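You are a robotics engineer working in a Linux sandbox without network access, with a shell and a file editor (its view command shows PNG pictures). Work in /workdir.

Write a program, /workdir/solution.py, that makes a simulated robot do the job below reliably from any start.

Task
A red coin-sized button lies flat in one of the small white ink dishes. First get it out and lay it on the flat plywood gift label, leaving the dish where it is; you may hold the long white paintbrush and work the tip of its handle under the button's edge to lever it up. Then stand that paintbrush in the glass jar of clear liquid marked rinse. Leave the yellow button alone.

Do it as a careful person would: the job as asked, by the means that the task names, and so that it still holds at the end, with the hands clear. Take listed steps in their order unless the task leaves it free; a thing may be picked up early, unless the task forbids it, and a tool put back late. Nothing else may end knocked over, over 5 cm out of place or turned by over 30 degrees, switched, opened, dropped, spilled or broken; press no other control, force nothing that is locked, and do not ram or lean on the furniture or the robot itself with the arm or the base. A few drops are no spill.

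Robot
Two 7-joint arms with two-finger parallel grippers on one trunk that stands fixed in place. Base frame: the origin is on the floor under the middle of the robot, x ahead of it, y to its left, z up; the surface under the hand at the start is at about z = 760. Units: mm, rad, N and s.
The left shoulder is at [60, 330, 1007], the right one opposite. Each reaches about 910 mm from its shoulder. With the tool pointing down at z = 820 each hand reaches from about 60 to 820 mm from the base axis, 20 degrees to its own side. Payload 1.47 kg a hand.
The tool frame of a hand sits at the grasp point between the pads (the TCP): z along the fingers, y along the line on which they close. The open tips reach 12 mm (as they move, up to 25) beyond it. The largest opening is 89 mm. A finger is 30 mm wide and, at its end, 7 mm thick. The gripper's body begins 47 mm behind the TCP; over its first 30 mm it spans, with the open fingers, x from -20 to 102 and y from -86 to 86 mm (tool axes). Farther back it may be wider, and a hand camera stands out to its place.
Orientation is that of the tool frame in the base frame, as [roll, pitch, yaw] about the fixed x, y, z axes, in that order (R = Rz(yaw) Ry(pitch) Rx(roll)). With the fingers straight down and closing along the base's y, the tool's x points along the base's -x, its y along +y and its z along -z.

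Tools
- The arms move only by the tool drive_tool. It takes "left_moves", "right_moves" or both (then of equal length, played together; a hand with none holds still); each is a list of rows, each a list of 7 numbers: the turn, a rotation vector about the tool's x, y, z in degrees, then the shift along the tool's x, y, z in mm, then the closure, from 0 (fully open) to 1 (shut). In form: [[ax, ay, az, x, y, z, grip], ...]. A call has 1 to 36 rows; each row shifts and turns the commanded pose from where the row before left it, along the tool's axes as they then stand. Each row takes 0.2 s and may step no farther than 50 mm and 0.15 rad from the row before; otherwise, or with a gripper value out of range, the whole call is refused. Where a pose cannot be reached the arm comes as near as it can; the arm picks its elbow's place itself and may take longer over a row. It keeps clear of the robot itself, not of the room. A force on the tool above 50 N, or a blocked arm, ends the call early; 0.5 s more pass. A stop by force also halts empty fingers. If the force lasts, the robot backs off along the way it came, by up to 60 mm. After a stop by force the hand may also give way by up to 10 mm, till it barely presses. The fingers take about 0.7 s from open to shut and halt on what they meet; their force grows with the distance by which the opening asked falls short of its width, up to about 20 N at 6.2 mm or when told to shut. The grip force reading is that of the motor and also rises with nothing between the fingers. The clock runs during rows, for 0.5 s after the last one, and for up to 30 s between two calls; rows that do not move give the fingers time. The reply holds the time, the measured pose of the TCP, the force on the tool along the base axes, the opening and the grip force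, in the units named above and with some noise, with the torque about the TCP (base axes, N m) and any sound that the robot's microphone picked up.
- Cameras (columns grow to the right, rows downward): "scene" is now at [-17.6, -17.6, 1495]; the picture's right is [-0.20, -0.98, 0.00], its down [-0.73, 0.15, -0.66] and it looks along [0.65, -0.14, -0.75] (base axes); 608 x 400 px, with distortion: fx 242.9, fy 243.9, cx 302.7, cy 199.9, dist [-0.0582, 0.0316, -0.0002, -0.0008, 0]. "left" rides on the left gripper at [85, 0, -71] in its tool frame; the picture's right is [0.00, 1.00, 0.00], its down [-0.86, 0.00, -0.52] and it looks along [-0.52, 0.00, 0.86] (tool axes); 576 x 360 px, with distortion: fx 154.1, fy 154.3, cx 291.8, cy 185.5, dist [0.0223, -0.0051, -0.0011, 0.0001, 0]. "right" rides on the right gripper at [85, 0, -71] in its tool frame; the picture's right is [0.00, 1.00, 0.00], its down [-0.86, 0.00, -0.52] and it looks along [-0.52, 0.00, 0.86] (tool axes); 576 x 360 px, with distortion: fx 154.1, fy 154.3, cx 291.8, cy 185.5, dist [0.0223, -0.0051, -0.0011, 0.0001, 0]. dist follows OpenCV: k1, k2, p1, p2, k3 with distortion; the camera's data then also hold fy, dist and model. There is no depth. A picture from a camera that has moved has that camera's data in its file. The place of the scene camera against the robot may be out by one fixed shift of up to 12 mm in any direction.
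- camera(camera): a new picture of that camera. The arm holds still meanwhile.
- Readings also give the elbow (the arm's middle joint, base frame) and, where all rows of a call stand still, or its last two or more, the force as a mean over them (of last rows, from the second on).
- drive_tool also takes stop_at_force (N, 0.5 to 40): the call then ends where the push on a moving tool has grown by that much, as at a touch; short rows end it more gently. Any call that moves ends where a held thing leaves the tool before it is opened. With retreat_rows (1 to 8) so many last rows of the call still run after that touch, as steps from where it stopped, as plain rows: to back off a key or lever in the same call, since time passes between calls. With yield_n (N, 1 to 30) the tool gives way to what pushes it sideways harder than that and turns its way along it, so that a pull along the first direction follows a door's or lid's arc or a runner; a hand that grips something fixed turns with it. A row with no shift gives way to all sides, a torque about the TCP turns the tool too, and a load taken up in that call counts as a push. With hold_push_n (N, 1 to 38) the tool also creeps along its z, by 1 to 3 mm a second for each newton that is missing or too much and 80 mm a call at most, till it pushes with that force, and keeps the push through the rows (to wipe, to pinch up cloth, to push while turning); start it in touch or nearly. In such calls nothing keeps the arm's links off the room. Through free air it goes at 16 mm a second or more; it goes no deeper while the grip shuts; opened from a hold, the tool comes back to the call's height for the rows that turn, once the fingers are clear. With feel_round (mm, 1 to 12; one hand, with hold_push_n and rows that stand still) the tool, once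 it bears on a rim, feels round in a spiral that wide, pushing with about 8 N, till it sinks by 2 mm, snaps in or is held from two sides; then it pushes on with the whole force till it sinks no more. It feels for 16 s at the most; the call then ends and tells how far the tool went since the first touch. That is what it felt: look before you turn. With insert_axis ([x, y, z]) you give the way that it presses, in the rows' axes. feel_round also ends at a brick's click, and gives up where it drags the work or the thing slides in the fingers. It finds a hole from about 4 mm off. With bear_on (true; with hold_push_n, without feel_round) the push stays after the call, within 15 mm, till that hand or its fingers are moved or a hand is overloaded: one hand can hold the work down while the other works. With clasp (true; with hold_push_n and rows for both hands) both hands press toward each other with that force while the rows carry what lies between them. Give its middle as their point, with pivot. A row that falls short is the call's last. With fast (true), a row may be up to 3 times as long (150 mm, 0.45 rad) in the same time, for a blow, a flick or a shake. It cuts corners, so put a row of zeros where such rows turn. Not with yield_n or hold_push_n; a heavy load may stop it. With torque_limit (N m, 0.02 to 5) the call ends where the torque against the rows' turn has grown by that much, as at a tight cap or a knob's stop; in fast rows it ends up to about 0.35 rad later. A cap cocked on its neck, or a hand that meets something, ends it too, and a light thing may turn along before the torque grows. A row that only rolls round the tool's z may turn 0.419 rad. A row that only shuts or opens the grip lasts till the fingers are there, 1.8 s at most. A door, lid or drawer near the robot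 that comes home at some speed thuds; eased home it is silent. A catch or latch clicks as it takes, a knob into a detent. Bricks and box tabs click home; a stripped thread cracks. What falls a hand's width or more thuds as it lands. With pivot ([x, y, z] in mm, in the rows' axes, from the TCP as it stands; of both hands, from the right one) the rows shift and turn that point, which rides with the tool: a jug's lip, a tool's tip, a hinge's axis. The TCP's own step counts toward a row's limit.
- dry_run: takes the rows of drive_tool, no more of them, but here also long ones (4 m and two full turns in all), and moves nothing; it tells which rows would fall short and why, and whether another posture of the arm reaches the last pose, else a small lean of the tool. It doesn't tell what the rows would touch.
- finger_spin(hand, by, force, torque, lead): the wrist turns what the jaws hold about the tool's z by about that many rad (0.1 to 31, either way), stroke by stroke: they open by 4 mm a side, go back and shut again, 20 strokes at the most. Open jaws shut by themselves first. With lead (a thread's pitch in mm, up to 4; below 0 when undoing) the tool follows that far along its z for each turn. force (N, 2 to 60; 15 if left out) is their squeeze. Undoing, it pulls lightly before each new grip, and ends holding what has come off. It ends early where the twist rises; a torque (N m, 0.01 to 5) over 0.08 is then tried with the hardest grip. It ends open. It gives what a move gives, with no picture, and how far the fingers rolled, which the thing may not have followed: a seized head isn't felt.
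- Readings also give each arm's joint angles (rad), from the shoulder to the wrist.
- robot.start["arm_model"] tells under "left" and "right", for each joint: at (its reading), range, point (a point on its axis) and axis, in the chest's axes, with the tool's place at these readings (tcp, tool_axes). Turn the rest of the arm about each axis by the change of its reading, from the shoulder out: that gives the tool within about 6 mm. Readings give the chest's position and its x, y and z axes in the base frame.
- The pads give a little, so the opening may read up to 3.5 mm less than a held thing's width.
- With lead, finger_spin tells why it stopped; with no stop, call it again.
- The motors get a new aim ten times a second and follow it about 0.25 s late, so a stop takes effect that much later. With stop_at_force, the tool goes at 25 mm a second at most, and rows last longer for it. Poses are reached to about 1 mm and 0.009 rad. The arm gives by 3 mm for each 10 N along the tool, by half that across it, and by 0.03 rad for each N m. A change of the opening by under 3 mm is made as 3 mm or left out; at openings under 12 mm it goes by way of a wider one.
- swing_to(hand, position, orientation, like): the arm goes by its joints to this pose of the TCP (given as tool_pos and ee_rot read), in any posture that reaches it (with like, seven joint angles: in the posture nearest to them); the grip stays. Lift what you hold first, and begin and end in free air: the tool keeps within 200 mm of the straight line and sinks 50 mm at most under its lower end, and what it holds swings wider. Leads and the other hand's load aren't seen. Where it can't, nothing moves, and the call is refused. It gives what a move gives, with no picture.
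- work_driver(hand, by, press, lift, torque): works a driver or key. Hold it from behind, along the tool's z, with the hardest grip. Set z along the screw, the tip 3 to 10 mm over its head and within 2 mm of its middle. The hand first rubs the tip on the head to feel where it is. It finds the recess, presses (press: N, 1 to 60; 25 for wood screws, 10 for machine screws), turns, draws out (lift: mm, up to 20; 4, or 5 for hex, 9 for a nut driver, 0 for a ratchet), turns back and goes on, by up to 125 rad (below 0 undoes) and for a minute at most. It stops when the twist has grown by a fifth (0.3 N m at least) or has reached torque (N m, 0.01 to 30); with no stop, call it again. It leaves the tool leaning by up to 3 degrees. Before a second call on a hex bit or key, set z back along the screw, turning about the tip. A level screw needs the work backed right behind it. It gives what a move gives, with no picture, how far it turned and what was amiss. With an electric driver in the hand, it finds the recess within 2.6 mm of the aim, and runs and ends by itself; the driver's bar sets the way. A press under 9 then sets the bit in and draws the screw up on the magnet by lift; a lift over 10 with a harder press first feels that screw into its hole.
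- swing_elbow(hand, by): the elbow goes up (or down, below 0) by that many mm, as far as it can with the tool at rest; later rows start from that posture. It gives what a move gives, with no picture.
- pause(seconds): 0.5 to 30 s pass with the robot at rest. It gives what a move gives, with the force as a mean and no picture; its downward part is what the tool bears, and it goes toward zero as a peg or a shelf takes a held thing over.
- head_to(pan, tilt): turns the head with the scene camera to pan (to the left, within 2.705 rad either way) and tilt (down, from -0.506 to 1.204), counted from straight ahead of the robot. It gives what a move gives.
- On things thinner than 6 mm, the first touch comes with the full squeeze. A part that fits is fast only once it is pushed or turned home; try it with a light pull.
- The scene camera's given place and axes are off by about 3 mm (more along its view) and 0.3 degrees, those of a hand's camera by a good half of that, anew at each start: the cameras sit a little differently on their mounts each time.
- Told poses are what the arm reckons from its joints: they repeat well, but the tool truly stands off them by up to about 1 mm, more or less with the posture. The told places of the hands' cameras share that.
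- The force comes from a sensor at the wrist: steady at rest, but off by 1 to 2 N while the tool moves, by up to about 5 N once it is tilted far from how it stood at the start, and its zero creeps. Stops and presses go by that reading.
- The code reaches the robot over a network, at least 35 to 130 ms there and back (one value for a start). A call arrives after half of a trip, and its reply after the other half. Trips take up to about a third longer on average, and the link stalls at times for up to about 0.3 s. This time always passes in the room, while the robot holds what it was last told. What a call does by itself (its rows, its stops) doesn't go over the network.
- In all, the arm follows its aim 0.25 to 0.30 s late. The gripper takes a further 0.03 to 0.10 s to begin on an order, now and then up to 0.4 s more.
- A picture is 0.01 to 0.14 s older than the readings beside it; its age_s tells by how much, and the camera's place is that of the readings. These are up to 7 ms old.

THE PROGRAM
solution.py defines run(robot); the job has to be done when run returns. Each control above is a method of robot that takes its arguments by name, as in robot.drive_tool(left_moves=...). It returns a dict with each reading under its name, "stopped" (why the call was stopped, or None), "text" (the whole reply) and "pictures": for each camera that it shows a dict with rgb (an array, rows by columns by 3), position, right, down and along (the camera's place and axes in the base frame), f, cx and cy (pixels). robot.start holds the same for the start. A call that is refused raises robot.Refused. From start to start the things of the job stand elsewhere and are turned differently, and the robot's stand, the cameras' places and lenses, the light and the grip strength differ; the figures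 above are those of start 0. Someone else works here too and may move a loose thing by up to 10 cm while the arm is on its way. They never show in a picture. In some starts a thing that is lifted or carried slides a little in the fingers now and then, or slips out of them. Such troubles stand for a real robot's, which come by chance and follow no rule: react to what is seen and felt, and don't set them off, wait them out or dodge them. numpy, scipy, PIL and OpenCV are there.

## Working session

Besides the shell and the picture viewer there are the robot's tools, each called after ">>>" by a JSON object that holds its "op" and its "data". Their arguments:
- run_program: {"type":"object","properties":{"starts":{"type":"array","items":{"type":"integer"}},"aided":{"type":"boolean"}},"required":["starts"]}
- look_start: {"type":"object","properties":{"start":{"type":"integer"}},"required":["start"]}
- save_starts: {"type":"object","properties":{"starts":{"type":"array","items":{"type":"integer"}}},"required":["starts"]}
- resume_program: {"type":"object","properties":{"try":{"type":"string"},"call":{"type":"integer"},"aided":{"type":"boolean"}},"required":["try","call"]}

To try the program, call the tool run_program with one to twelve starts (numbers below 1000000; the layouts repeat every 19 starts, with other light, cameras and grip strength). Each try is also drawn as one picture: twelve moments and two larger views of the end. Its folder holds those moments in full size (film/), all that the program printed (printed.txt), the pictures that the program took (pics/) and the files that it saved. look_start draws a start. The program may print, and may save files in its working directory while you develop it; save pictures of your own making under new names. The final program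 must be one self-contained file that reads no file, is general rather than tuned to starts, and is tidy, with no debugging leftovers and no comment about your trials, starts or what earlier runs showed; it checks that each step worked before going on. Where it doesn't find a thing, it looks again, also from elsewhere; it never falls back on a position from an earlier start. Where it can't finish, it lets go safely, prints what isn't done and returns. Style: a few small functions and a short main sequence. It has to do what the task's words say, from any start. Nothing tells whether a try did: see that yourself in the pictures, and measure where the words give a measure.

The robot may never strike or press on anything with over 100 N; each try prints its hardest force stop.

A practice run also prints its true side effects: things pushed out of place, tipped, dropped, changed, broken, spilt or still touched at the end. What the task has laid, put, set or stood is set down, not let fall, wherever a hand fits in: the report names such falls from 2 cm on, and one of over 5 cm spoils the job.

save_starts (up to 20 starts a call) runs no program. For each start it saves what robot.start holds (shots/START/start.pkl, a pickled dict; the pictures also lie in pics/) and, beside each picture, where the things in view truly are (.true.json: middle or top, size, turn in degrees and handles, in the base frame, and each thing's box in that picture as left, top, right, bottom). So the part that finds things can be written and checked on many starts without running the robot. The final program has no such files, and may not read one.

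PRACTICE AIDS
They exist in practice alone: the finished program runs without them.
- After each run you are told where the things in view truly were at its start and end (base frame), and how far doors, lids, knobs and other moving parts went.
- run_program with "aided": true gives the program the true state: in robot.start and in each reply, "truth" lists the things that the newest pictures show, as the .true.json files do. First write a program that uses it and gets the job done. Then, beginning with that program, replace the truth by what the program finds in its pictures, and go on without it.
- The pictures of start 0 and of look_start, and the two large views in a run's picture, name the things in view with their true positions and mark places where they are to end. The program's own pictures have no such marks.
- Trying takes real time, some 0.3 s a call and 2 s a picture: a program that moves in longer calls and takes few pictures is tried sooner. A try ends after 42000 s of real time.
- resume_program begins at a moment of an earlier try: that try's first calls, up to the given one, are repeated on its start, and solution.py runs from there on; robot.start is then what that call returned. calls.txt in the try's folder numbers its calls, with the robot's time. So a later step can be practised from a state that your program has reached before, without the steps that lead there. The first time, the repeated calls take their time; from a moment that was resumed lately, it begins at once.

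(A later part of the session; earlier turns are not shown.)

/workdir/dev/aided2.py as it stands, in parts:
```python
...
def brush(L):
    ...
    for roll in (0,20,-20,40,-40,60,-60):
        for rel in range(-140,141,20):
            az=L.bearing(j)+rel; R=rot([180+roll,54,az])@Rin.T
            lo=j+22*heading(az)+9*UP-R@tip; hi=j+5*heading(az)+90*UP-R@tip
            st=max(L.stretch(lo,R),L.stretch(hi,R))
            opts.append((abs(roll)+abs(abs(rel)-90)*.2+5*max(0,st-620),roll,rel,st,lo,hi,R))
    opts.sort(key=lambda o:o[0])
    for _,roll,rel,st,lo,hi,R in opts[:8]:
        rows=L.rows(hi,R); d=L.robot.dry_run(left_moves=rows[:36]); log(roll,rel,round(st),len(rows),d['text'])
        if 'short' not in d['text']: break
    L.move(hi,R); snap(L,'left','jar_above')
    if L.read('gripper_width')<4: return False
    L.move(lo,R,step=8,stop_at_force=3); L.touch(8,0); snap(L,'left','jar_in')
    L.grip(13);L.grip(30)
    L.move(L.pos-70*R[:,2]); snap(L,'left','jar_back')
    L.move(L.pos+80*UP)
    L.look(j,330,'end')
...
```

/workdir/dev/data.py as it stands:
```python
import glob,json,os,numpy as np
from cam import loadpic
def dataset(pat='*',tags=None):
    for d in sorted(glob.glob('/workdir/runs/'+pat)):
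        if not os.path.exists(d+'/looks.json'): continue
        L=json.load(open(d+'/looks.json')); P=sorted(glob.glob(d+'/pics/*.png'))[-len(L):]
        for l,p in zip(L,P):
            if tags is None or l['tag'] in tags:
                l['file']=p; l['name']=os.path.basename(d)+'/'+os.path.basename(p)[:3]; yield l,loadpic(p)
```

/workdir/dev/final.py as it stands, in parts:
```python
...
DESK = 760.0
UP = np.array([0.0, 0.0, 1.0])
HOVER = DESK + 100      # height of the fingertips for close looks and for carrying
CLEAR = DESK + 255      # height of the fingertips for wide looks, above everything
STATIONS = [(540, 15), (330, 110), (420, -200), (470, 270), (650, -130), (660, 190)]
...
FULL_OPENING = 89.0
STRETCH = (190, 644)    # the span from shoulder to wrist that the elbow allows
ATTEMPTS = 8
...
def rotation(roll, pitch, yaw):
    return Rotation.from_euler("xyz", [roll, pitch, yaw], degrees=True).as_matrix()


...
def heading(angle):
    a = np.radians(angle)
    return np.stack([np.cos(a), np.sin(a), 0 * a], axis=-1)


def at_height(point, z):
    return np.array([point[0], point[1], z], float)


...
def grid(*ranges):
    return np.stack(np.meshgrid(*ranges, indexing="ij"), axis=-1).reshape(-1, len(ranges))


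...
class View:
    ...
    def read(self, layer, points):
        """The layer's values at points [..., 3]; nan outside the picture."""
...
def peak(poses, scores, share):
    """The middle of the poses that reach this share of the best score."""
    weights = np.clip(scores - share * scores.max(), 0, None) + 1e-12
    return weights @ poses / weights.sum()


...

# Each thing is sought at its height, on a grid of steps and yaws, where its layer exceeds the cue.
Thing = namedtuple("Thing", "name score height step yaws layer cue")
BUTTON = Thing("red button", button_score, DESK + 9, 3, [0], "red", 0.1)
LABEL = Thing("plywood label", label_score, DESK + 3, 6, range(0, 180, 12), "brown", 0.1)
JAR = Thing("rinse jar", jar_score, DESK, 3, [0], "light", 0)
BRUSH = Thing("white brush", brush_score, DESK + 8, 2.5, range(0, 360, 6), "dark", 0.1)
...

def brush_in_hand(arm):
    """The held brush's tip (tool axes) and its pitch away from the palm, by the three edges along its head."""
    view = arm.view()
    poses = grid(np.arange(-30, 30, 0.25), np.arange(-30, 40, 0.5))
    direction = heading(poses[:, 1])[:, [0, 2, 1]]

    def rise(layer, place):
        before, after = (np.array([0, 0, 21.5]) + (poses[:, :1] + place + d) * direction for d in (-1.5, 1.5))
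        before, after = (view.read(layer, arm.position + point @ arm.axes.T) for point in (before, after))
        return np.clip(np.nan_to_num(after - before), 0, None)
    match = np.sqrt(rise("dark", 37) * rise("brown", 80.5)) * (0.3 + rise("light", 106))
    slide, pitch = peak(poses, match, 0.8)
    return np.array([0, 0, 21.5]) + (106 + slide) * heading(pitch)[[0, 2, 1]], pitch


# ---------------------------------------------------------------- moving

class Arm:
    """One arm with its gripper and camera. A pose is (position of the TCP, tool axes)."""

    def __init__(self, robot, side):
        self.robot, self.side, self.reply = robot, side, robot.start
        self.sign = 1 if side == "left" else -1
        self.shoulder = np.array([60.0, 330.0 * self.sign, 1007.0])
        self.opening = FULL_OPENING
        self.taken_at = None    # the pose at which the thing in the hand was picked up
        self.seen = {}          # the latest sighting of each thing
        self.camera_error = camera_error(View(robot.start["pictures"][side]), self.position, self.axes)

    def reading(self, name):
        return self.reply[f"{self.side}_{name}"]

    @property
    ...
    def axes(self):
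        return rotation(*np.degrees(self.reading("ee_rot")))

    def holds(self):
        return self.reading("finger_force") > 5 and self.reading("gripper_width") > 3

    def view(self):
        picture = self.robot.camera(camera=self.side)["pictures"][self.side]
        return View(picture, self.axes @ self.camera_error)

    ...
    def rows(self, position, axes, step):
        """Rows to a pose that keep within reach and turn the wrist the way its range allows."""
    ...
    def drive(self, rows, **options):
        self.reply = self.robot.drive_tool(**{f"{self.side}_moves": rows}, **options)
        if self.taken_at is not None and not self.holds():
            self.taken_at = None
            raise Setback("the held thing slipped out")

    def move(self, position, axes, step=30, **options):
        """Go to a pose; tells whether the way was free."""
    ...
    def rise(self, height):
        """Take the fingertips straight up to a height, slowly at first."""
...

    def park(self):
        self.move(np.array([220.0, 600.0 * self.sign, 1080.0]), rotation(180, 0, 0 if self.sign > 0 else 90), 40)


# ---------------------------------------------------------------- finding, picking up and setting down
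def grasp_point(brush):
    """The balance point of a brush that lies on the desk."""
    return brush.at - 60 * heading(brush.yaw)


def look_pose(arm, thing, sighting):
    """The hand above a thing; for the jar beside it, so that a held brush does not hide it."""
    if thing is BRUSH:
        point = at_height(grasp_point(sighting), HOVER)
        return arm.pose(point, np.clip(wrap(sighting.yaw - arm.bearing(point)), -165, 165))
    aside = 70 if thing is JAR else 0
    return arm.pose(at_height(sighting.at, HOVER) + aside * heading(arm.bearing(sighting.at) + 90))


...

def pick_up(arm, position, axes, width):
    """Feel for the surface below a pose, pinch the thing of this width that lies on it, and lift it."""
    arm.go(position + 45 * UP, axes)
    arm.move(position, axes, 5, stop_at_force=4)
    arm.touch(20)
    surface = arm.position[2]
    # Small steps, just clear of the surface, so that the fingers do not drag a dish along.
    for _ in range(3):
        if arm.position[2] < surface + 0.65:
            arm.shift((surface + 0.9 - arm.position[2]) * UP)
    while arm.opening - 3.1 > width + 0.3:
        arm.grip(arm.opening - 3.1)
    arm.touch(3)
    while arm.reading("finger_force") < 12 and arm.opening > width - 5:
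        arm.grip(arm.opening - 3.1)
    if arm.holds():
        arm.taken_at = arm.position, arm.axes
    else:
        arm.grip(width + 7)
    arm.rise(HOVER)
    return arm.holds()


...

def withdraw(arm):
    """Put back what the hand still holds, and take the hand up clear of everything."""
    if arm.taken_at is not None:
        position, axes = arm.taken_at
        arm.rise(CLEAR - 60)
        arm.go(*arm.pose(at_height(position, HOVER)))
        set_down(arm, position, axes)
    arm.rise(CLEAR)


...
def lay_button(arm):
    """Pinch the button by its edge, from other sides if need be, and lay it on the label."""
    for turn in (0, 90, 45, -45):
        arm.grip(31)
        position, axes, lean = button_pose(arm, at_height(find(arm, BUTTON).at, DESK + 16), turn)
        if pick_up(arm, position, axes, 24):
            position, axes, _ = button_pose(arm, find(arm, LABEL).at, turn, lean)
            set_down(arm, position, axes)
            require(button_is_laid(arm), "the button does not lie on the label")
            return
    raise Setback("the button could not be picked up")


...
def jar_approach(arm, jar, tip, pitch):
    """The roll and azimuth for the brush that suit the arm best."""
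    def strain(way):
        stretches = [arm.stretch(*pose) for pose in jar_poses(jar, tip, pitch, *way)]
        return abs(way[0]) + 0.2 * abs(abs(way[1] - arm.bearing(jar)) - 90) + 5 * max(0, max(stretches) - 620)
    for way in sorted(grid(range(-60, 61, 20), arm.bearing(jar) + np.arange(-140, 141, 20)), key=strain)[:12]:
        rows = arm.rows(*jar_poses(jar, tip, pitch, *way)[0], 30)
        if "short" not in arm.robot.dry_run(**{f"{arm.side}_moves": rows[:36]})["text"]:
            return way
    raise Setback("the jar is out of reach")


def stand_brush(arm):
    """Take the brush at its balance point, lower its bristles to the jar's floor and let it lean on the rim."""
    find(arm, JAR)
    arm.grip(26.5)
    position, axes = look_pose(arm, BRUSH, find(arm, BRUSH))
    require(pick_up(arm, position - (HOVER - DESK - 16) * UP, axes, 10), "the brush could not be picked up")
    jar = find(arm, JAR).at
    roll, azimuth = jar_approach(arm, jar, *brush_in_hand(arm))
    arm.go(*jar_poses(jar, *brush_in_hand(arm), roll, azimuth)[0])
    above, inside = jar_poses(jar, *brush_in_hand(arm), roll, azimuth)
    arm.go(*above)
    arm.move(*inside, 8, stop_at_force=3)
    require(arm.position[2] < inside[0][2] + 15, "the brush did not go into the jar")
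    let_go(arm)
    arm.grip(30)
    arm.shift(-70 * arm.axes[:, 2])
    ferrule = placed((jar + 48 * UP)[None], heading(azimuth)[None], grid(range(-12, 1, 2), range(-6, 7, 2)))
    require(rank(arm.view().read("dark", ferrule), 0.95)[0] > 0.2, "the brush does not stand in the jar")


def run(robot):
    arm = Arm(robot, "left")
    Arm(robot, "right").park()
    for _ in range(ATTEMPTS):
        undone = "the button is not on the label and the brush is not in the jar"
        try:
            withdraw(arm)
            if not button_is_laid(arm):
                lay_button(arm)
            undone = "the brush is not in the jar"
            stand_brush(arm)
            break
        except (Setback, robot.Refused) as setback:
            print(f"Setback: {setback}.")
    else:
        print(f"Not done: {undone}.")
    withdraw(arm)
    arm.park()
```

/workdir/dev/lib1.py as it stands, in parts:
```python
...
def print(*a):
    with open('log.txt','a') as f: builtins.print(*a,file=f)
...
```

View /workdir/v.png

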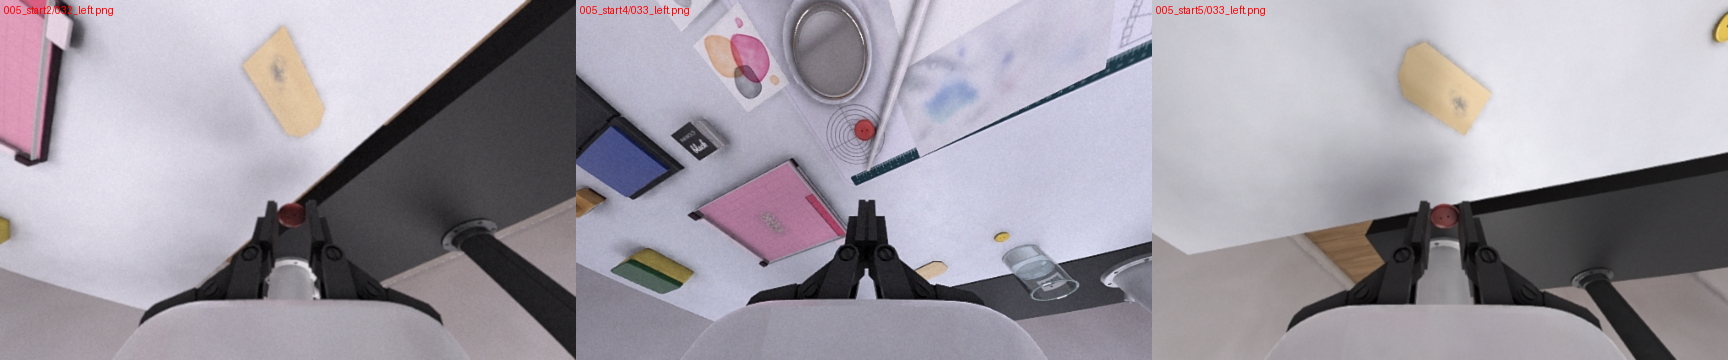

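```bash
cd /workdir/dev && python3 - <<'EOF'
s=open('final.py').read()
a=s.index('def brush_in_hand'); b=s.index('# ---------------------------------------------------------------- moving')
s=s[:a]+'''def brush_in_hand(arm):
    """The held brush's tip (tool axes) and its pitch away from the palm, by the three edges along its head."""
    view = arm.view()
    poses = grid(np.arange(-30, 30, 0.25), np.arange(-30, 40, 0.5))

    def point(poses, along, radius=0):
        axis, back = (heading(poses[..., 1] + turn)[..., [0, 2, 1]] for turn in (0, -90))
        return np.array([0, 0, 21.5]) + (poses[..., :1] + along) * axis + radius * back

    def edge(layer, along, radius):
        before, after = (view.read(layer, arm.position + point(poses, along + d, radius) @ arm.axes.T) for d in (-1.5, 1.5))
        return np.clip(np.nan_to_num(after - before), 0, None)
    match = np.sqrt(edge("dark", 42, 4.5) * edge("brown", 82, 4.5)) * (0.3 + edge("light", 106.5, 0))
    best = peak(poses, match, 0.8)
    return point(best, 106), best[1]


'''+s[b:]
s=s.replace("jar + 48 * UP)[None], heading(azimuth)[None], grid(range(-12, 1, 2), range(-6, 7, 2))","jar + 53 * UP)[None], heading(azimuth)[None], grid(range(-14, 1, 2), range(-6, 7))")
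open('final.py','w').write(s)
EOF
python3 evf.py | head -16 | cut -c1-90
cat > shim.py <<'EOF'


# ======== dev shim
import json, inspect
NAMES={'red two-hole button':'btn','white filbert brush':'brush','plywood gift label':'label','rinse jar':'jar','dish of thinned peach ink':'dish','yellow two-hole button':'yel'}
T={}; LOOKS=[]
np.set_printoptions(precision=1,suppress=True,linewidth=250)
def log(*a):
    with open('log.txt','a') as f: print(*a,file=f)
def note(rep):
    ch=[]
    for o in rep.get('truth',[]):
        n=NAMES.get(o['name'])
        if n:
            v=([int(x) for x in o['centre']],int(o['yaw']),o['tilt'])
            if T.get(n)!=v: ch.append(f'{n}{v}')
            T[n]=v
    if ch: log('      T',*ch)
def where(): return '/'.join([f.function for f in inspect.stack(0)[2:] if f.function in FUNCS][::-1][-3:])
FUNCS={k for k,v in list(globals().items()) if callable(v)}|{'rise','touch','grip','park'}
FUNCS-={'run','require'}
class Spy:
    def __init__(s,robot): s.r=robot; s.start=robot.start; s.n=0; s.last=robot.start; note(robot.start)
    def drive_tool(s,**kw):
        r=s.r.drive_tool(**kw); s.n+=1; side='left' if 'left_moves' in kw else 'right'
        if side=='left': s.last=r
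        snd=[l for l in r['text'].split('\n') if 'sound' in l or 'hear' in l]
        st=r['stopped'] or ''; st='TOUCH' if 'force on the tool changed' in st else st[:70]
        log(s.n,r['time_s'],where(),np.array(r[side+'_tool_pos']),np.degrees(r[side+'_ee_rot']).round().astype(int),'w',r[side+'_gripper_width'],r[side+'_finger_force'],'F',np.array(r[side+'_ft_force']),st,*snd)
        note(r); return r
    def camera(s,**kw):
        r=s.r.camera(**kw); s.n+=1; note(r); l=s.last
        LOOKS.append(dict(tag=where(),n=s.n,truth=dict(T),pos=l['left_tool_pos'],R=rotation(*np.degrees(l['left_ee_rot'])).tolist(),w=l['left_gripper_width'],cal=CALS[0].tolist(),q=l['left_joint angles'])); json.dump(LOOKS,open('looks.json','w'))
        return r
    def dry_run(s,**kw):
        r=s.r.dry_run(**kw); s.n+=1; log(s.n,'dry',r['text'][:80]); return r
CALS=[]
_ce=camera_error
def camera_error(*a):
    CALS.append(_ce(*a)); log('cal',CALS[-1]); return CALS[-1]
_det=detect
def detect(view,thing,centre,span):
    s=_det(view,thing,centre,span); n={BUTTON.name:'btn',LABEL.name:'label',JAR.name:'jar',BRUSH.name:'brush'}[thing.name]; e=''
    if n in T:
        g=np.array(T[n][0])+(68.5*heading(T[n][1]-90) if n=='brush' else 0); e=np.array(s.at[:2])-g[:2]
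    LOOKS[-1].update(thing=n,span=span); json.dump(LOOKS,open('looks.json','w'))
    log('   SEE',n,span,round(s.score,2),np.array(s.at[:2]),round(s.yaw),'err',e); return s
_bih=brush_in_hand
def brush_in_hand(arm):
    r=_bih(arm); log('   HAND',r[0],round(r[1],1)); return r
_req=require
def require(c,m):
    if not c: log('!!! SETBACK',m)
    _req(c,m)
_run=run
def run(robot):
    _run(Spy(robot))
EOF
sed -i 's/range(0, 180, 12), "brown"/range(0, 180, 12), "brown"/' final.py
cat > mk.sh <<'EOF'
cd /workdir; cat dev/final.py dev/shim.py $1 > solution.py; python3 -c "import solution"
EOF
sh mk.sh; python3 -c "
import final
print(hash(final.LABEL))
try: print(hash(final.BUTTON))
except Exception as e: print(e)"
```

```text
005_start11/071 brush_up [104.8   0.   18.1] -1.9 [104.9  -0.1  19.2] [104.6  -0.   31.1]
005_start11/078 jar_above [104.8   0.   17.7] -2.1 [105.5  -0.2  19.5] [-42.   -1.1 -87.3]
005_start13/071 brush_up [106.2   0.   14.2] -3.9 [105.7  -0.2  16.9] [105.7  -0.2  20.9]
005_start13/077 jar_above [105.8   0.   17.3] -2.3 [105.3  -1.1  19.3] [-42.4  -1.4 -87.3]
005_start15/073 brush_up [105.3   0.   34.1] 6.8 [105.2  -0.3  33.2] [102.6   0.4  48.9]
005_start15/080 jar_above [106.3   0.   35.2] 7.3 [106.6   1.7  35. ] [-27.7  -2.8 -87.9]
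005_start16/113 brush_up [106.6   0.   31.5] 5.3 [107.    0.   32.4] [104.4   0.8  48. ]
005_start16/119 jar_above [106.6   0.   30.6] 4.9 [105.7  17.7  27.6] [-28.8 -22.7 -88.3]
005_start2/075 brush_up [105.    0.   18.4] -1.7 [105.3   0.1  17.2] [105.2   0.2  25.1]
005_start2/082 jar_above [105.6   0.   16.6] -2.6 [105.3  -0.   18.9] [-42.2   0.4 -87.9]
005_start4/125 brush_up [106.5   0.   17.7] -2.0 [106.7  -0.3  19.3] [106.7  -0.3  23.3]
005_start4/131 jar_above [106.1   0.   16.9] -2.5 [106.   -2.3  20. ] [-40.9  -1.5 -87.6]
005_start5/072 brush_up [104.6   0.   20.7] -0.4 [104.9   1.4  21.2] [105.    1.4  25.2]
005_start5/079 jar_above [104.1   0.   20.2] -0.7 [103.3  -0.4  20.4] [-44.4  -0.8 -86.1]
005_start8/071 brush_up [106.3   0.   23.9] 1.3 [105.2  -0.3  23. ] [103.8   0.1  38.8]
005_start8/077 jar_above [106.4   0.   21.6] 0.0 [106.1  -0.7  23.2] [-38.   -1.6 -88.1]
-5951458080671273566
unhashable type: 'list'
```

```bash
cd /workdir/dev && sed -i 's/, 3, \[0\], /, 3, (0,), /' final.py && grep -n "= Thing(" final.py && sh mk.sh
```

```text
149:BUTTON = Thing("red button", button_score, DESK + 9, 3, (0,), "red", 0.1)
150:LABEL = Thing("plywood label", label_score, DESK + 3, 6, range(0, 180, 12), "brown", 0.1)
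151:JAR = Thing("rinse jar", jar_score, DESK, 3, (0,), "light", 0)
152:BRUSH = Thing("white brush", brush_score, DESK + 8, 2.5, range(0, 360, 6), "dark", 0.1)
```

>>> {"op": "run_program", "data": {"starts": [3,6,16], "aided": true}}

```text
start 3: the program crashed; ended at 40 s after 23 calls; force stops 0; side effects: none; picture: runs/008_start3/film.png
truly, at the start (base frame, mm): red two-hole button middle [749.0, 84.0, 768.0], turned -90.0 degrees; plywood gift label middle [343.0, 89.0, 761.0], turned 37.0 degrees; white filbert brush middle [711.0, 27.0, 767.0], turned 47.0 degrees; rinse jar middle [472.0, -100.0, 792.0], turned 122.0 degrees; yellow two-hole button middle [400.0, -50.0, 762.0], turned -90.0 degrees; platform lid middle [611.0, 279.0, 774.0], turned to -0.2 degrees (shut 0.0, open 172.0); stamping platform middle [612.0, 281.0, 769.0], turned -90.0 degrees
truly, at the end (base frame, mm): red two-hole button middle [402.0, 74.0, 762.0], turned 44.0 degrees; plywood gift label middle [343.0, 89.0, 761.0], turned 37.0 degrees; white filbert brush middle [711.0, 27.0, 767.0], turned 47.0 degrees; rinse jar middle [472.0, -100.0, 792.0], turned 122.0 degrees; yellow two-hole button middle [400.0, -50.0, 762.0], turned -90.0 degrees; platform lid middle [611.0, 279.0, 774.0], turned to -0.2 degrees (shut 0.0, open 172.0); stamping platform middle [612.0, 281.0, 769.0], turned -90.0 degrees; dish of thinned peach ink middle [749.0, 84.0, 769.0], turned -90.0 degrees; unglazed tile coaster middle [590.0, -385.0, 764.0], turned -90.0 degrees; black ink cube lid middle [750.0, 260.0, 776.0], turned -90.0 degrees; stained paper towel middle [758.0, -52.0, 762.0], its own corners [[612.0, 36.0, 762.0], [620.0, -153.0, 762.0], [904.0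, -141.0, 762.0], [897.0, 48.0, 762.0]], 100% lying open; black ink cube middle [750.0, 260.0, 768.0], turned -90.0 degrees; white card middle [762.0, -49.0, 763.0], its own corners [[709.0, 21.0, 762.0], [708.0, -119.0, 763.0], [816.0, -119.0, 763.0], [817.0, 20.0, 763.0]], 100% lying open; craft mat middle [761.0, -55.0, 761.0], turned -90.0 degrees; three-colour ink swatch middle [782.0, 165.0, 761.0], its own corners [[750.0, 196.0, 760.0], [750.0, 133.0, 762.0], [813.0, 133.0, 762.0], [813.0, 196.0, 760.0]], 100% lying open
truly, parts that move: platform lid turns from 0 (shut) to 172 (open) degrees: -0.2 at the start, -0.2 to -0.2 on the way, -0.2 at the end
Traceback (most recent call last):
  File "solution.py", line 472, in run
    lay_button(arm)
    ~~~~~~~~~~^^^^^
  File "solution.py", line 419, in lay_button
    position, axes, _ = button_pose(arm, find(arm, LABEL).at, turn, lean)
                                         ~~~~^^^^^^^^^^^^
  File "solution.py", line 342, in find
    arm.go(*look_pose(arm, thing, guess))
    ~~~~~~^^^^^^^^^^^^^^^^^^^^^^^^^^^^^^^
  File "solution.py", line 284, in go
    require(self.move(position, axes, step) and np.linalg.norm(self.position - position) < 10, "the arm fell short")
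            ~~~~~~~~~^^^^^^^^^^^^^^^^^^^^^^
  File "solution.py", line 278, in move
    self.drive(rows[first:first + 36], **options)
    ~~~~~~~~~~^^^^^^^^^^^^^^^^^^^^^^^^^^^^^^^^^^^
  File "solution.py", line 272, in drive
    raise Setback("the held thing slipped out")
<run_path>.Setback: the held thing slipped out

During handling of the above exception, another exception occurred:

Traceback (most recent call last):
  File "solution.py", line 538, in run
    _run(Spy(robot))
    ~~~~^^^^^^^^^^^^
  File "solution.py", line 476, in run
    except (Setback, robot.Refused) as setback:
                     ^^^^^^^^^^^^^
AttributeError: 'Spy' object has no attribute 'Refused'

start 6: the program ran to its end; ended at 134 s after 85 calls; force stops 0; side effects: none; picture: runs/008_start6/film.png
truly, at the start (base frame, mm): red two-hole button middle [699.0, 134.0, 768.0], turned -90.0 degrees; plywood gift label middle [382.0, 304.0, 761.0], turned -49.0 degrees; white filbert brush middle [661.0, 77.0, 767.0], turned 47.0 degrees; rinse jar middle [504.0, 50.0, 792.0], turned -75.0 degrees; yellow two-hole button middle [350.0, 0.0, 762.0], turned -90.0 degrees; platform lid middle [561.0, 329.0, 774.0], turned to -0.2 degrees (shut 0.0, open 172.0); stamping platform middle [562.0, 331.0, 769.0], turned -90.0 degrees
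truly, at the end (base frame, mm): red two-hole button middle [382.0, 303.0, 765.0], turned -78.0 degrees; plywood gift label middle [382.0, 304.0, 761.0], turned -49.0 degrees; white filbert brush middle [535.0, 86.0, 852.0], turned -47.0 degrees; rinse jar middle [504.0, 50.0, 792.0], turned -75.0 degrees; unglazed tile coaster middle [540.0, -335.0, 764.0], turned -90.0 degrees; yellow two-hole button middle [350.0, 0.0, 762.0], turned -90.0 degrees; grey foam cleaning dauber middle [580.0, -420.0, 795.0], turned -90.0 degrees
truly, parts that move: platform lid turns from 0 (shut) to 172 (open) degrees: -0.2 at the start, -0.2 to -0.2 on the way, -0.2 at the end; spray pump slides from 0 (shut) to 6 (open) mm: -0 at the start, -0 to -0 on the way, -0 at the end

start 16: the program crashed; ended at 109 s after 77 calls; force stops 0; side effects: brush is still touched; picture: runs/008_start16/film.png
truly, at the start (base frame, mm): red two-hole button middle [749.0, 34.0, 768.0], turned -90.0 degrees; plywood gift label middle [515.0, 79.0, 761.0], turned 8.0 degrees; white filbert brush middle [711.0, -22.0, 767.0], turned 47.0 degrees; rinse jar middle [486.0, -339.0, 792.0], turned -145.0 degrees; yellow two-hole button middle [400.0, -100.0, 762.0], turned -90.0 degrees; sponge middle [620.0, 530.0, 776.0]
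truly, at the end (base frame, mm): red two-hole button middle [516.0, 80.0, 765.0], turned -96.0 degrees; plywood gift label middle [515.0, 79.0, 761.0], turned 7.0 degrees; white filbert brush middle [539.0, -293.0, 861.0], turned 37.0 degrees; rinse jar middle [486.0, -339.0, 792.0], turned -145.0 degrees; unglazed tile coaster middle [590.0, -435.0, 764.0], turned -90.0 degrees; clean mixing dish middle [710.0, -435.0, 767.0], turned -90.0 degrees; grey foam cleaning dauber middle [630.0, -520.0, 795.0], turned -90.0 degrees; yellow two-hole button middle [400.0, -100.0, 762.0], turned -90.0 degrees; rose ink cap middle [816.0, -257.0, 843.0], turned -90.0 degrees; alcohol spray bottle middle [810.0, -323.0, 803.0], turned -90.0 degrees; felt ink dauber middle [690.0, -520.0, 795.0], turned -90.0 degrees; rose ink bottle middle [816.0, -257.0, 811.0], turned -90.0 degrees; stained paper towel middle [758.0, -102.0, 762.0], its own corners [[613.0, -13.0, 762.0], [619.0, -202.0, 762.0], [904.0, -191.0, 762.0], [897.0, -3.0, 762.0]], 100% lying open; craft mat middle [761.0, -105.0, 761.0], turned -90.0 degrees; white card middle [762.0, -99.0, 763.0], its own corners [[709.0, -28.0, 763.0], [707.0, -168.0, 763.0], [815.0, -169.0, 763.0], [817.0, -30.0, 763.0]], 100% lying open; peach ink bottle middle [858.0, -261.0, 811.0], turned -90.0 degrees
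truly, parts that move: platform lid turns from 0 (shut) to 172 (open) degrees: -0.2 at the start, -0.2 to -0.2 on the way, -0.2 at the end
Traceback (most recent call last):
  File "solution.py", line 474, in run
    stand_brush(arm)
    ~~~~~~~~~~~^^^^^
  File "solution.py", line 451, in stand_brush
    roll, azimuth = jar_approach(arm, jar, *brush_in_hand(arm))
                    ~~~~~~~~~~~~^^^^^^^^^^^^^^^^^^^^^^^^^^^^^^^
  File "solution.py", line 441, in jar_approach
    raise Setback("the jar is out of reach")
<run_path>.Setback: the jar is out of reach

During handling of the above exception, another exception occurred:

Traceback (most recent call last):
  File "solution.py", line 538, in run
    _run(Spy(robot))
    ~~~~^^^^^^^^^^^^
  File "solution.py", line 476, in run
    except (Setback, robot.Refused) as setback:
                     ^^^^^^^^^^^^^
AttributeError: 'Spy' object has no attribute 'Refused'
```

```bash
cd /workdir && sed -i 's/s.r=robot; /s.r=robot; s.Refused=robot.Refused; /' dev/shim.py; cat > dev/lg.sh <<'EOF'
sed 's/  */ /g; s/\[ /[/g; s/ \]/]/g; s/\.\([] ]\)/\1/g; s/stand_brush\///; s/lay_button\///' /workdir/runs/$1/log.txt | cut -c1-140
EOF
sh dev/lg.sh 008_start3; sh dev/lg.sh 008_start16 | tail -42
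```

```text
 T btn([749, 84, 768], -90, 0) label([343, 89, 761], 37, 0) brush([711, 27, 767], 47, 89) jar([472, -100, 792], 122, 0) yel([400, -50, 762],
cal [-1.5 -0.1 1.7]
cal [-2.4 2.7 0.2]
1 3.9 park [315.6 -303.7 1076.4] [-180 0 -75] w 88.9 0.1 F [-0.1 -0.1 0.2] 
2 9.1 button_is_laid/find/candidates [529.9 21.5 1036.7] [180 -30 -33] w 88.9 0.1 F [0.3 0.1 0] 
 T dish([749, 84, 769], -90, 0)
 SEE label 450 0.78 [344.6 90.8] 36 err [1.6 1.8]
4 11.7 button_is_laid/find [344 91.2 885.2] [-180 0 -40] w 88.9 0.0 F [0 -0.3 -0.6] 
 SEE label 130 0.96 [344.1 89.1] 36 err [1.1 0.1]
6 14.2 button_is_laid/find/candidates [530.6 22.4 1037.2] [180 -30 -33] w 88.9 0.1 F [0.7 0 -0.1] 
 SEE btn 450 0.91 [748.6 84.5] 0 err [-0.4 0.5]
8 17.6 button_is_laid/find [746.4 85.2 885.2] [180 -5 -19] w 88.9 0.2 F [0.1 -0.2 -0.3] 
 SEE btn 130 0.99 [749.5 84.4] 0 err [0.5 0.4]
10 19.7 grip [746.3 85 884.2] [180 -5 -19] w 30.8 0.0 F [0.3 -0.3 -0.1] 
11 20.5 find [747 86.4 885.5] [-180 -5 -20] w 30.8 0.0 F [0.6 -0.2 -0.1] 
 SEE btn 130 0.98 [749.2 84.4] 0 err [0.2 0.4]
13 21.6 pick_up [750.1 83.2 846] [180 -4 -19] w 30.8 0.1 F [0.7 0.2 0.3] 
14 24.1 pick_up [750.6 83.6 800.2] [180 -4 -20] w 30.8 0.0 F [0.3 -0.2 0.1] 
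15 28.6 pick_up/touch [751.5 84 791.1] [180 -4 -20] w 30.8 0.0 F [0.2 -0.2 0.8] TOUCH
 T btn([749, 84, 767], -90, 0)
16 29.4 pick_up [751.6 83.8 792.1] [180 -4 -20] w 30.8 0.1 F [0.5 -0.4 0.1] 
 T btn([749, 84, 768], -90, 0)
17 30.7 pick_up/grip [751.4 83.9 792.1] [-180 -4 -20] w 27.6 0.1 F [0.3 -0.4 -0.1] 
18 31.5 pick_up/grip [751.5 83.9 792.1] [180 -4 -20] w 24.8 0.1 F [0.2 -0.3 -0.1] 
19 33.0 pick_up/touch [751.3 83.9 791.3] [-180 -4 -20] w 24.8 0.1 F [0.3 -0.1 0.4] TOUCH
 T btn([749, 84, 767], -90, 0)
20 34.0 pick_up/grip [751.2 83.9 791.5] [-180 -4 -20] w 23.4 18.3 F [0.3 -0.1 -0.1] 
 T btn([749, 85, 768], -90, 0)
21 35.6 pick_up/rise [751.7 83.8 805.4] [-180 -4 -20] w 23.4 19.1 F [0.1 -0.3 -0.1] 
 T btn([749, 85, 781], -90, 0)
22 37.1 pick_up/rise [743.1 86.9 884.5] [180 -4 -20] w 23.4 18.2 F [0.3 -0.3 -0.7] 
 T btn([741, 88, 860], -90, 0)
23 40.3 find [368.2 88.5 884.5] [-180 0 -39] w 21.7 0.0 F [0 -0.1 -0.3] stopped in row 14 (left hand): the held thing left the tool; the com
 T btn([402, 74, 762], 44, 180)
 SEE btn 130 1.2 [516.9 80] 0 err [0.9 -0]
41 68.1 find/candidates [528.4 21.8 1036.3] [-180 -30 -34] w 29.7 0.0 F [-0.1 0.3 -0.1] 
 SEE jar 450 0.6 [486.5 -341.9] 0 err [0.5 -2.9]
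43 72.0 find [540.1 -298.5 881.3] [180 -19 -53] w 29.7 0.0 F [-0.3 -0.2 -0.6] 
 SEE jar 130 0.86 [485.4 -337.4] 0 err [-0.6 1.6]
45 73.1 grip [541.1 -297.9 883.3] [-180 -20 -53] w 26.7 0.0 F [-0.1 0 -0.1] 
46 76.3 find/candidates [529.4 22.1 1037] [180 -30 -33] w 26.7 0.0 F [-0.1 -0.1 0.3] 
 SEE brush 450 1.44 [763.3 -70.4] 317 err [2.2 -1.7]
48 81.5 find [715.7 -26.6 885.9] [-178 -8 -43] w 26.7 0.0 F [0.3 -0.4 0.1] 
 SEE brush 130 1.29 [760.4 -69.6] 317 err [-0.7 -0.9]
50 82.8 pick_up [713.2 -27.3 845.5] [-178 -9 -43] w 26.7 0.0 F [0 -0.2 0.3] 
51 85.3 pick_up [712.9 -27.3 800.3] [-178 -8 -43] w 26.7 0.0 F [-0.3 -0.1 0.1] 
52 89.9 pick_up/touch [712.6 -27.2 789.8] [-178 -8 -43] w 26.7 0.0 F [-0.3 -0.1 0.4] TOUCH
53 90.8 pick_up [712.4 -27.2 790.6] [-178 -8 -43] w 26.7 0.1 F [0 -0.1 0.1] 
54 92.2 pick_up/grip [712.4 -27.2 790.6] [-178 -8 -43] w 23.7 0.0 F [-0.2 0 0.1] 
55 93.6 pick_up/grip [712.4 -27.2 790.6] [-178 -8 -43] w 20.7 0.1 F [-0.2 -0.1 0.1] 
56 95.0 pick_up/grip [712.4 -27.1 790.6] [-178 -8 -43] w 16.8 0.0 F [-0.1 0 0] 
57 96.4 pick_up/grip [712.4 -27.2 790.6] [-178 -8 -43] w 13.5 0.1 F [0 -0.2 0.1] 
58 97.8 pick_up/grip [712.4 -27.1 790.6] [-178 -8 -43] w 10.8 0.1 F [-0.2 0 0] 
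 T brush([710, -23, 767], 47, 89)
59 99.4 pick_up/touch [712.7 -27.1 789.8] [-178 -8 -43] w 10.8 0.0 F [-0.2 0 0.6] TOUCH
60 100.9 pick_up/grip [712.6 -27.1 789.7] [-178 -8 -43] w 9.9 18.8 F [-0.3 0 0.2] 
61 102.5 pick_up/rise [712.6 -26.8 803.7] [-178 -8 -43] w 9.9 18.4 F [-0.2 0 -0.4] 
 T brush([710, -23, 781], 47, 89)
62 104.0 pick_up/rise [713 -27.5 885.4] [-178 -8 -43] w 9.9 18.0 F [-0.4 0 0.1] 
 T brush([710, -24, 863], 47, 89)
63 107.0 find [538.8 -293.2 883.5] [180 -19 -52] w 9.9 17.8 F [-0.2 0 -0.2] 
 T brush([539, -293, 861], 37, 78)
 SEE jar 130 0.89 [485.1 -338] 0 err [-0.9 1]
 HAND [105.4 0 33.6] 6.6
66 dry left hand would fall short: row 10, 11, 12, 13, 14, 15, 16, 17, 18, 19, 20, 21, 
67 dry left hand would fall short: row 4, 5, 13, 15, 16, 17, 19, 21, 22, 23, 24, 25, 26
68 dry left hand would fall short: row 24, 25, 26 (row 24: the arm would meet the other
69 dry left hand would fall short: row 8, 9, 10, 11, 12, 13, 14, 15, 16, 17, 18, 19, 20
70 dry left hand would fall short: row 26, 27, 28, 29 (row 26: the arm would meet the o
71 dry left hand would fall short: row 9, 10, 11, 12, 13, 14, 15, 16, 17, 18, 19, 20, 2
72 dry left hand would fall short: row 15, 16, 17, 18, 19, 20, 21, 22, 23 (row 15: the 
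73 dry left hand would fall short: row 8, 9, 10, 11, 12, 13, 14, 15, 16, 17, 18, 19, 20
74 dry left hand would fall short: row 24 (row 24: the arm would meet the other arm; sh
75 dry left hand would fall short: row 24, 25, 26 (row 24: the arm would meet the other
76 dry left hand would fall short: row 7, 8, 9, 10, 11, 12, 13, 14, 15, 16, 17, 18, 19,
77 dry left hand would fall short: row 6, 7, 8, 9, 10, 11, 12, 13, 14, 15, 16, 17, 18, 
```

```bash
cd /workdir/dev && python3 - <<'EOF'
s=open('final.py').read()
def rep(a,b,n=1):
    global s
    assert s.count(a)>=1,a
    s=s.replace(a,b)
rep('''    """One arm with its gripper and camera. A pose is (position of the TCP, tool axes)."""

    def __init__(self, robot, side):
        self.robot, self.side, self.reply = robot, side, robot.start
        self.sign = 1 if side == "left" else -1
        self.shoulder = np.array([60.0, 330.0 * self.sign, 1007.0])
''','''    """The left arm with its gripper and camera. A pose is (position of the TCP, tool axes)."""

    def __init__(self, robot):
        self.robot, self.reply = robot, robot.start
''')
rep('robot.start["pictures"][side]','robot.start["pictures"]["left"]')
rep('self.reply[f"{self.side}_{name}"]','self.reply["left_" + name]')
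rep('self.robot.camera(camera=self.side)["pictures"][self.side]','self.robot.camera(camera="left")["pictures"]["left"]')
rep('self.shoulder','SHOULDER')
rep('**{f"{self.side}_moves": rows}, **options','left_moves=rows, **options')
rep('**{f"{arm.side}_moves": rows[:36]}','left_moves=rows[:36]')
rep('''
    def park(self):
        self.move(np.array([220.0, 600.0 * self.sign, 1080.0]), rotation(180, 0, 0 if self.sign > 0 else 90), 40)
''','')
rep('''STRETCH = (190''','''SHOULDER = np.array([60.0, 330.0, 1007.0])
STRETCH = (190''')
rep('''    arm = Arm(robot, "left")
    Arm(robot, "right").park()
''','''    arm = Arm(robot)
    robot.swing_to(hand="right", position=[200, -600, 1080], orientation=[np.pi, 0, np.pi / 2], like=robot.start["right_joint angles"])
''')
rep('''    withdraw(arm)
    arm.park()
''','''    withdraw(arm)
''')
rep('''HOVER = DESK + 100      # height of the fingertips for close looks and for carrying
''','')
rep('''# Each thing is sought at its height, on a grid of steps and yaws, where its layer exceeds the cue.
Thing = namedtuple("Thing", "name score height step yaws layer cue")''','''# A thing is sought at its height, on a grid of steps and yaws, where its layer exceeds the cue.
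# The fingertips stand at hover for a close look at it, and when they carry it.
Thing = namedtuple("Thing", "name score height step yaws layer cue hover")''')
rep('"red", 0.1)','"red", 0.1, DESK + 80)'); rep('"brown", 0.1)','"brown", 0.1, DESK + 80)'); rep('"light", 0)','"light", 0, DESK + 115)'); rep('"dark", 0.1)','"dark", 0.1, DESK + 115)')
rep('at_height(grasp_point(sighting), HOVER)','at_height(grasp_point(sighting), thing.hover)')
rep('at_height(sighting.at, HOVER)','at_height(sighting.at, thing.hover)')
rep('def pick_up(arm, position, axes, width):','def pick_up(arm, position, axes, width, height):')
rep('''and lift it."""''','''and lift it to height."""''')
rep('''    arm.rise(HOVER)
    return arm.holds()''','''    arm.rise(height)
    return arm.holds()''')
rep('''    arm.rise(HOVER)
''','''    arm.rise(LABEL.hover)
''')
rep('at_height(position, HOVER)','at_height(position, BRUSH.hover)')
rep('pick_up(arm, position, axes, 24)','pick_up(arm, position, axes, 24, BUTTON.hover)')
rep('position - (HOVER - DESK - 16) * UP, axes, 10)','position + (DESK + 16 - BRUSH.hover) * UP, axes, 10, BRUSH.hover)')
open('final.py','w').write(s)
s=open('shim.py').read()
rep("    def dry_run","    def swing_to(s,**kw):\n        r=s.r.swing_to(**kw); s.n+=1; log(s.n,r['time_s'],'swing',r['right_tool_pos'],r['right_elbow'],r['right_joint angles']); return r\n    def dry_run")
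rep("r['text'][:80]","r['text'][:14]+r['text'][-150:].split('(')[-1] if 'short' in r['text'] else 'ok'")
open('shim.py','w').write(s)
EOF
grep -n HOVER final.py; sh mk.sh
```

```text
(no output)
```

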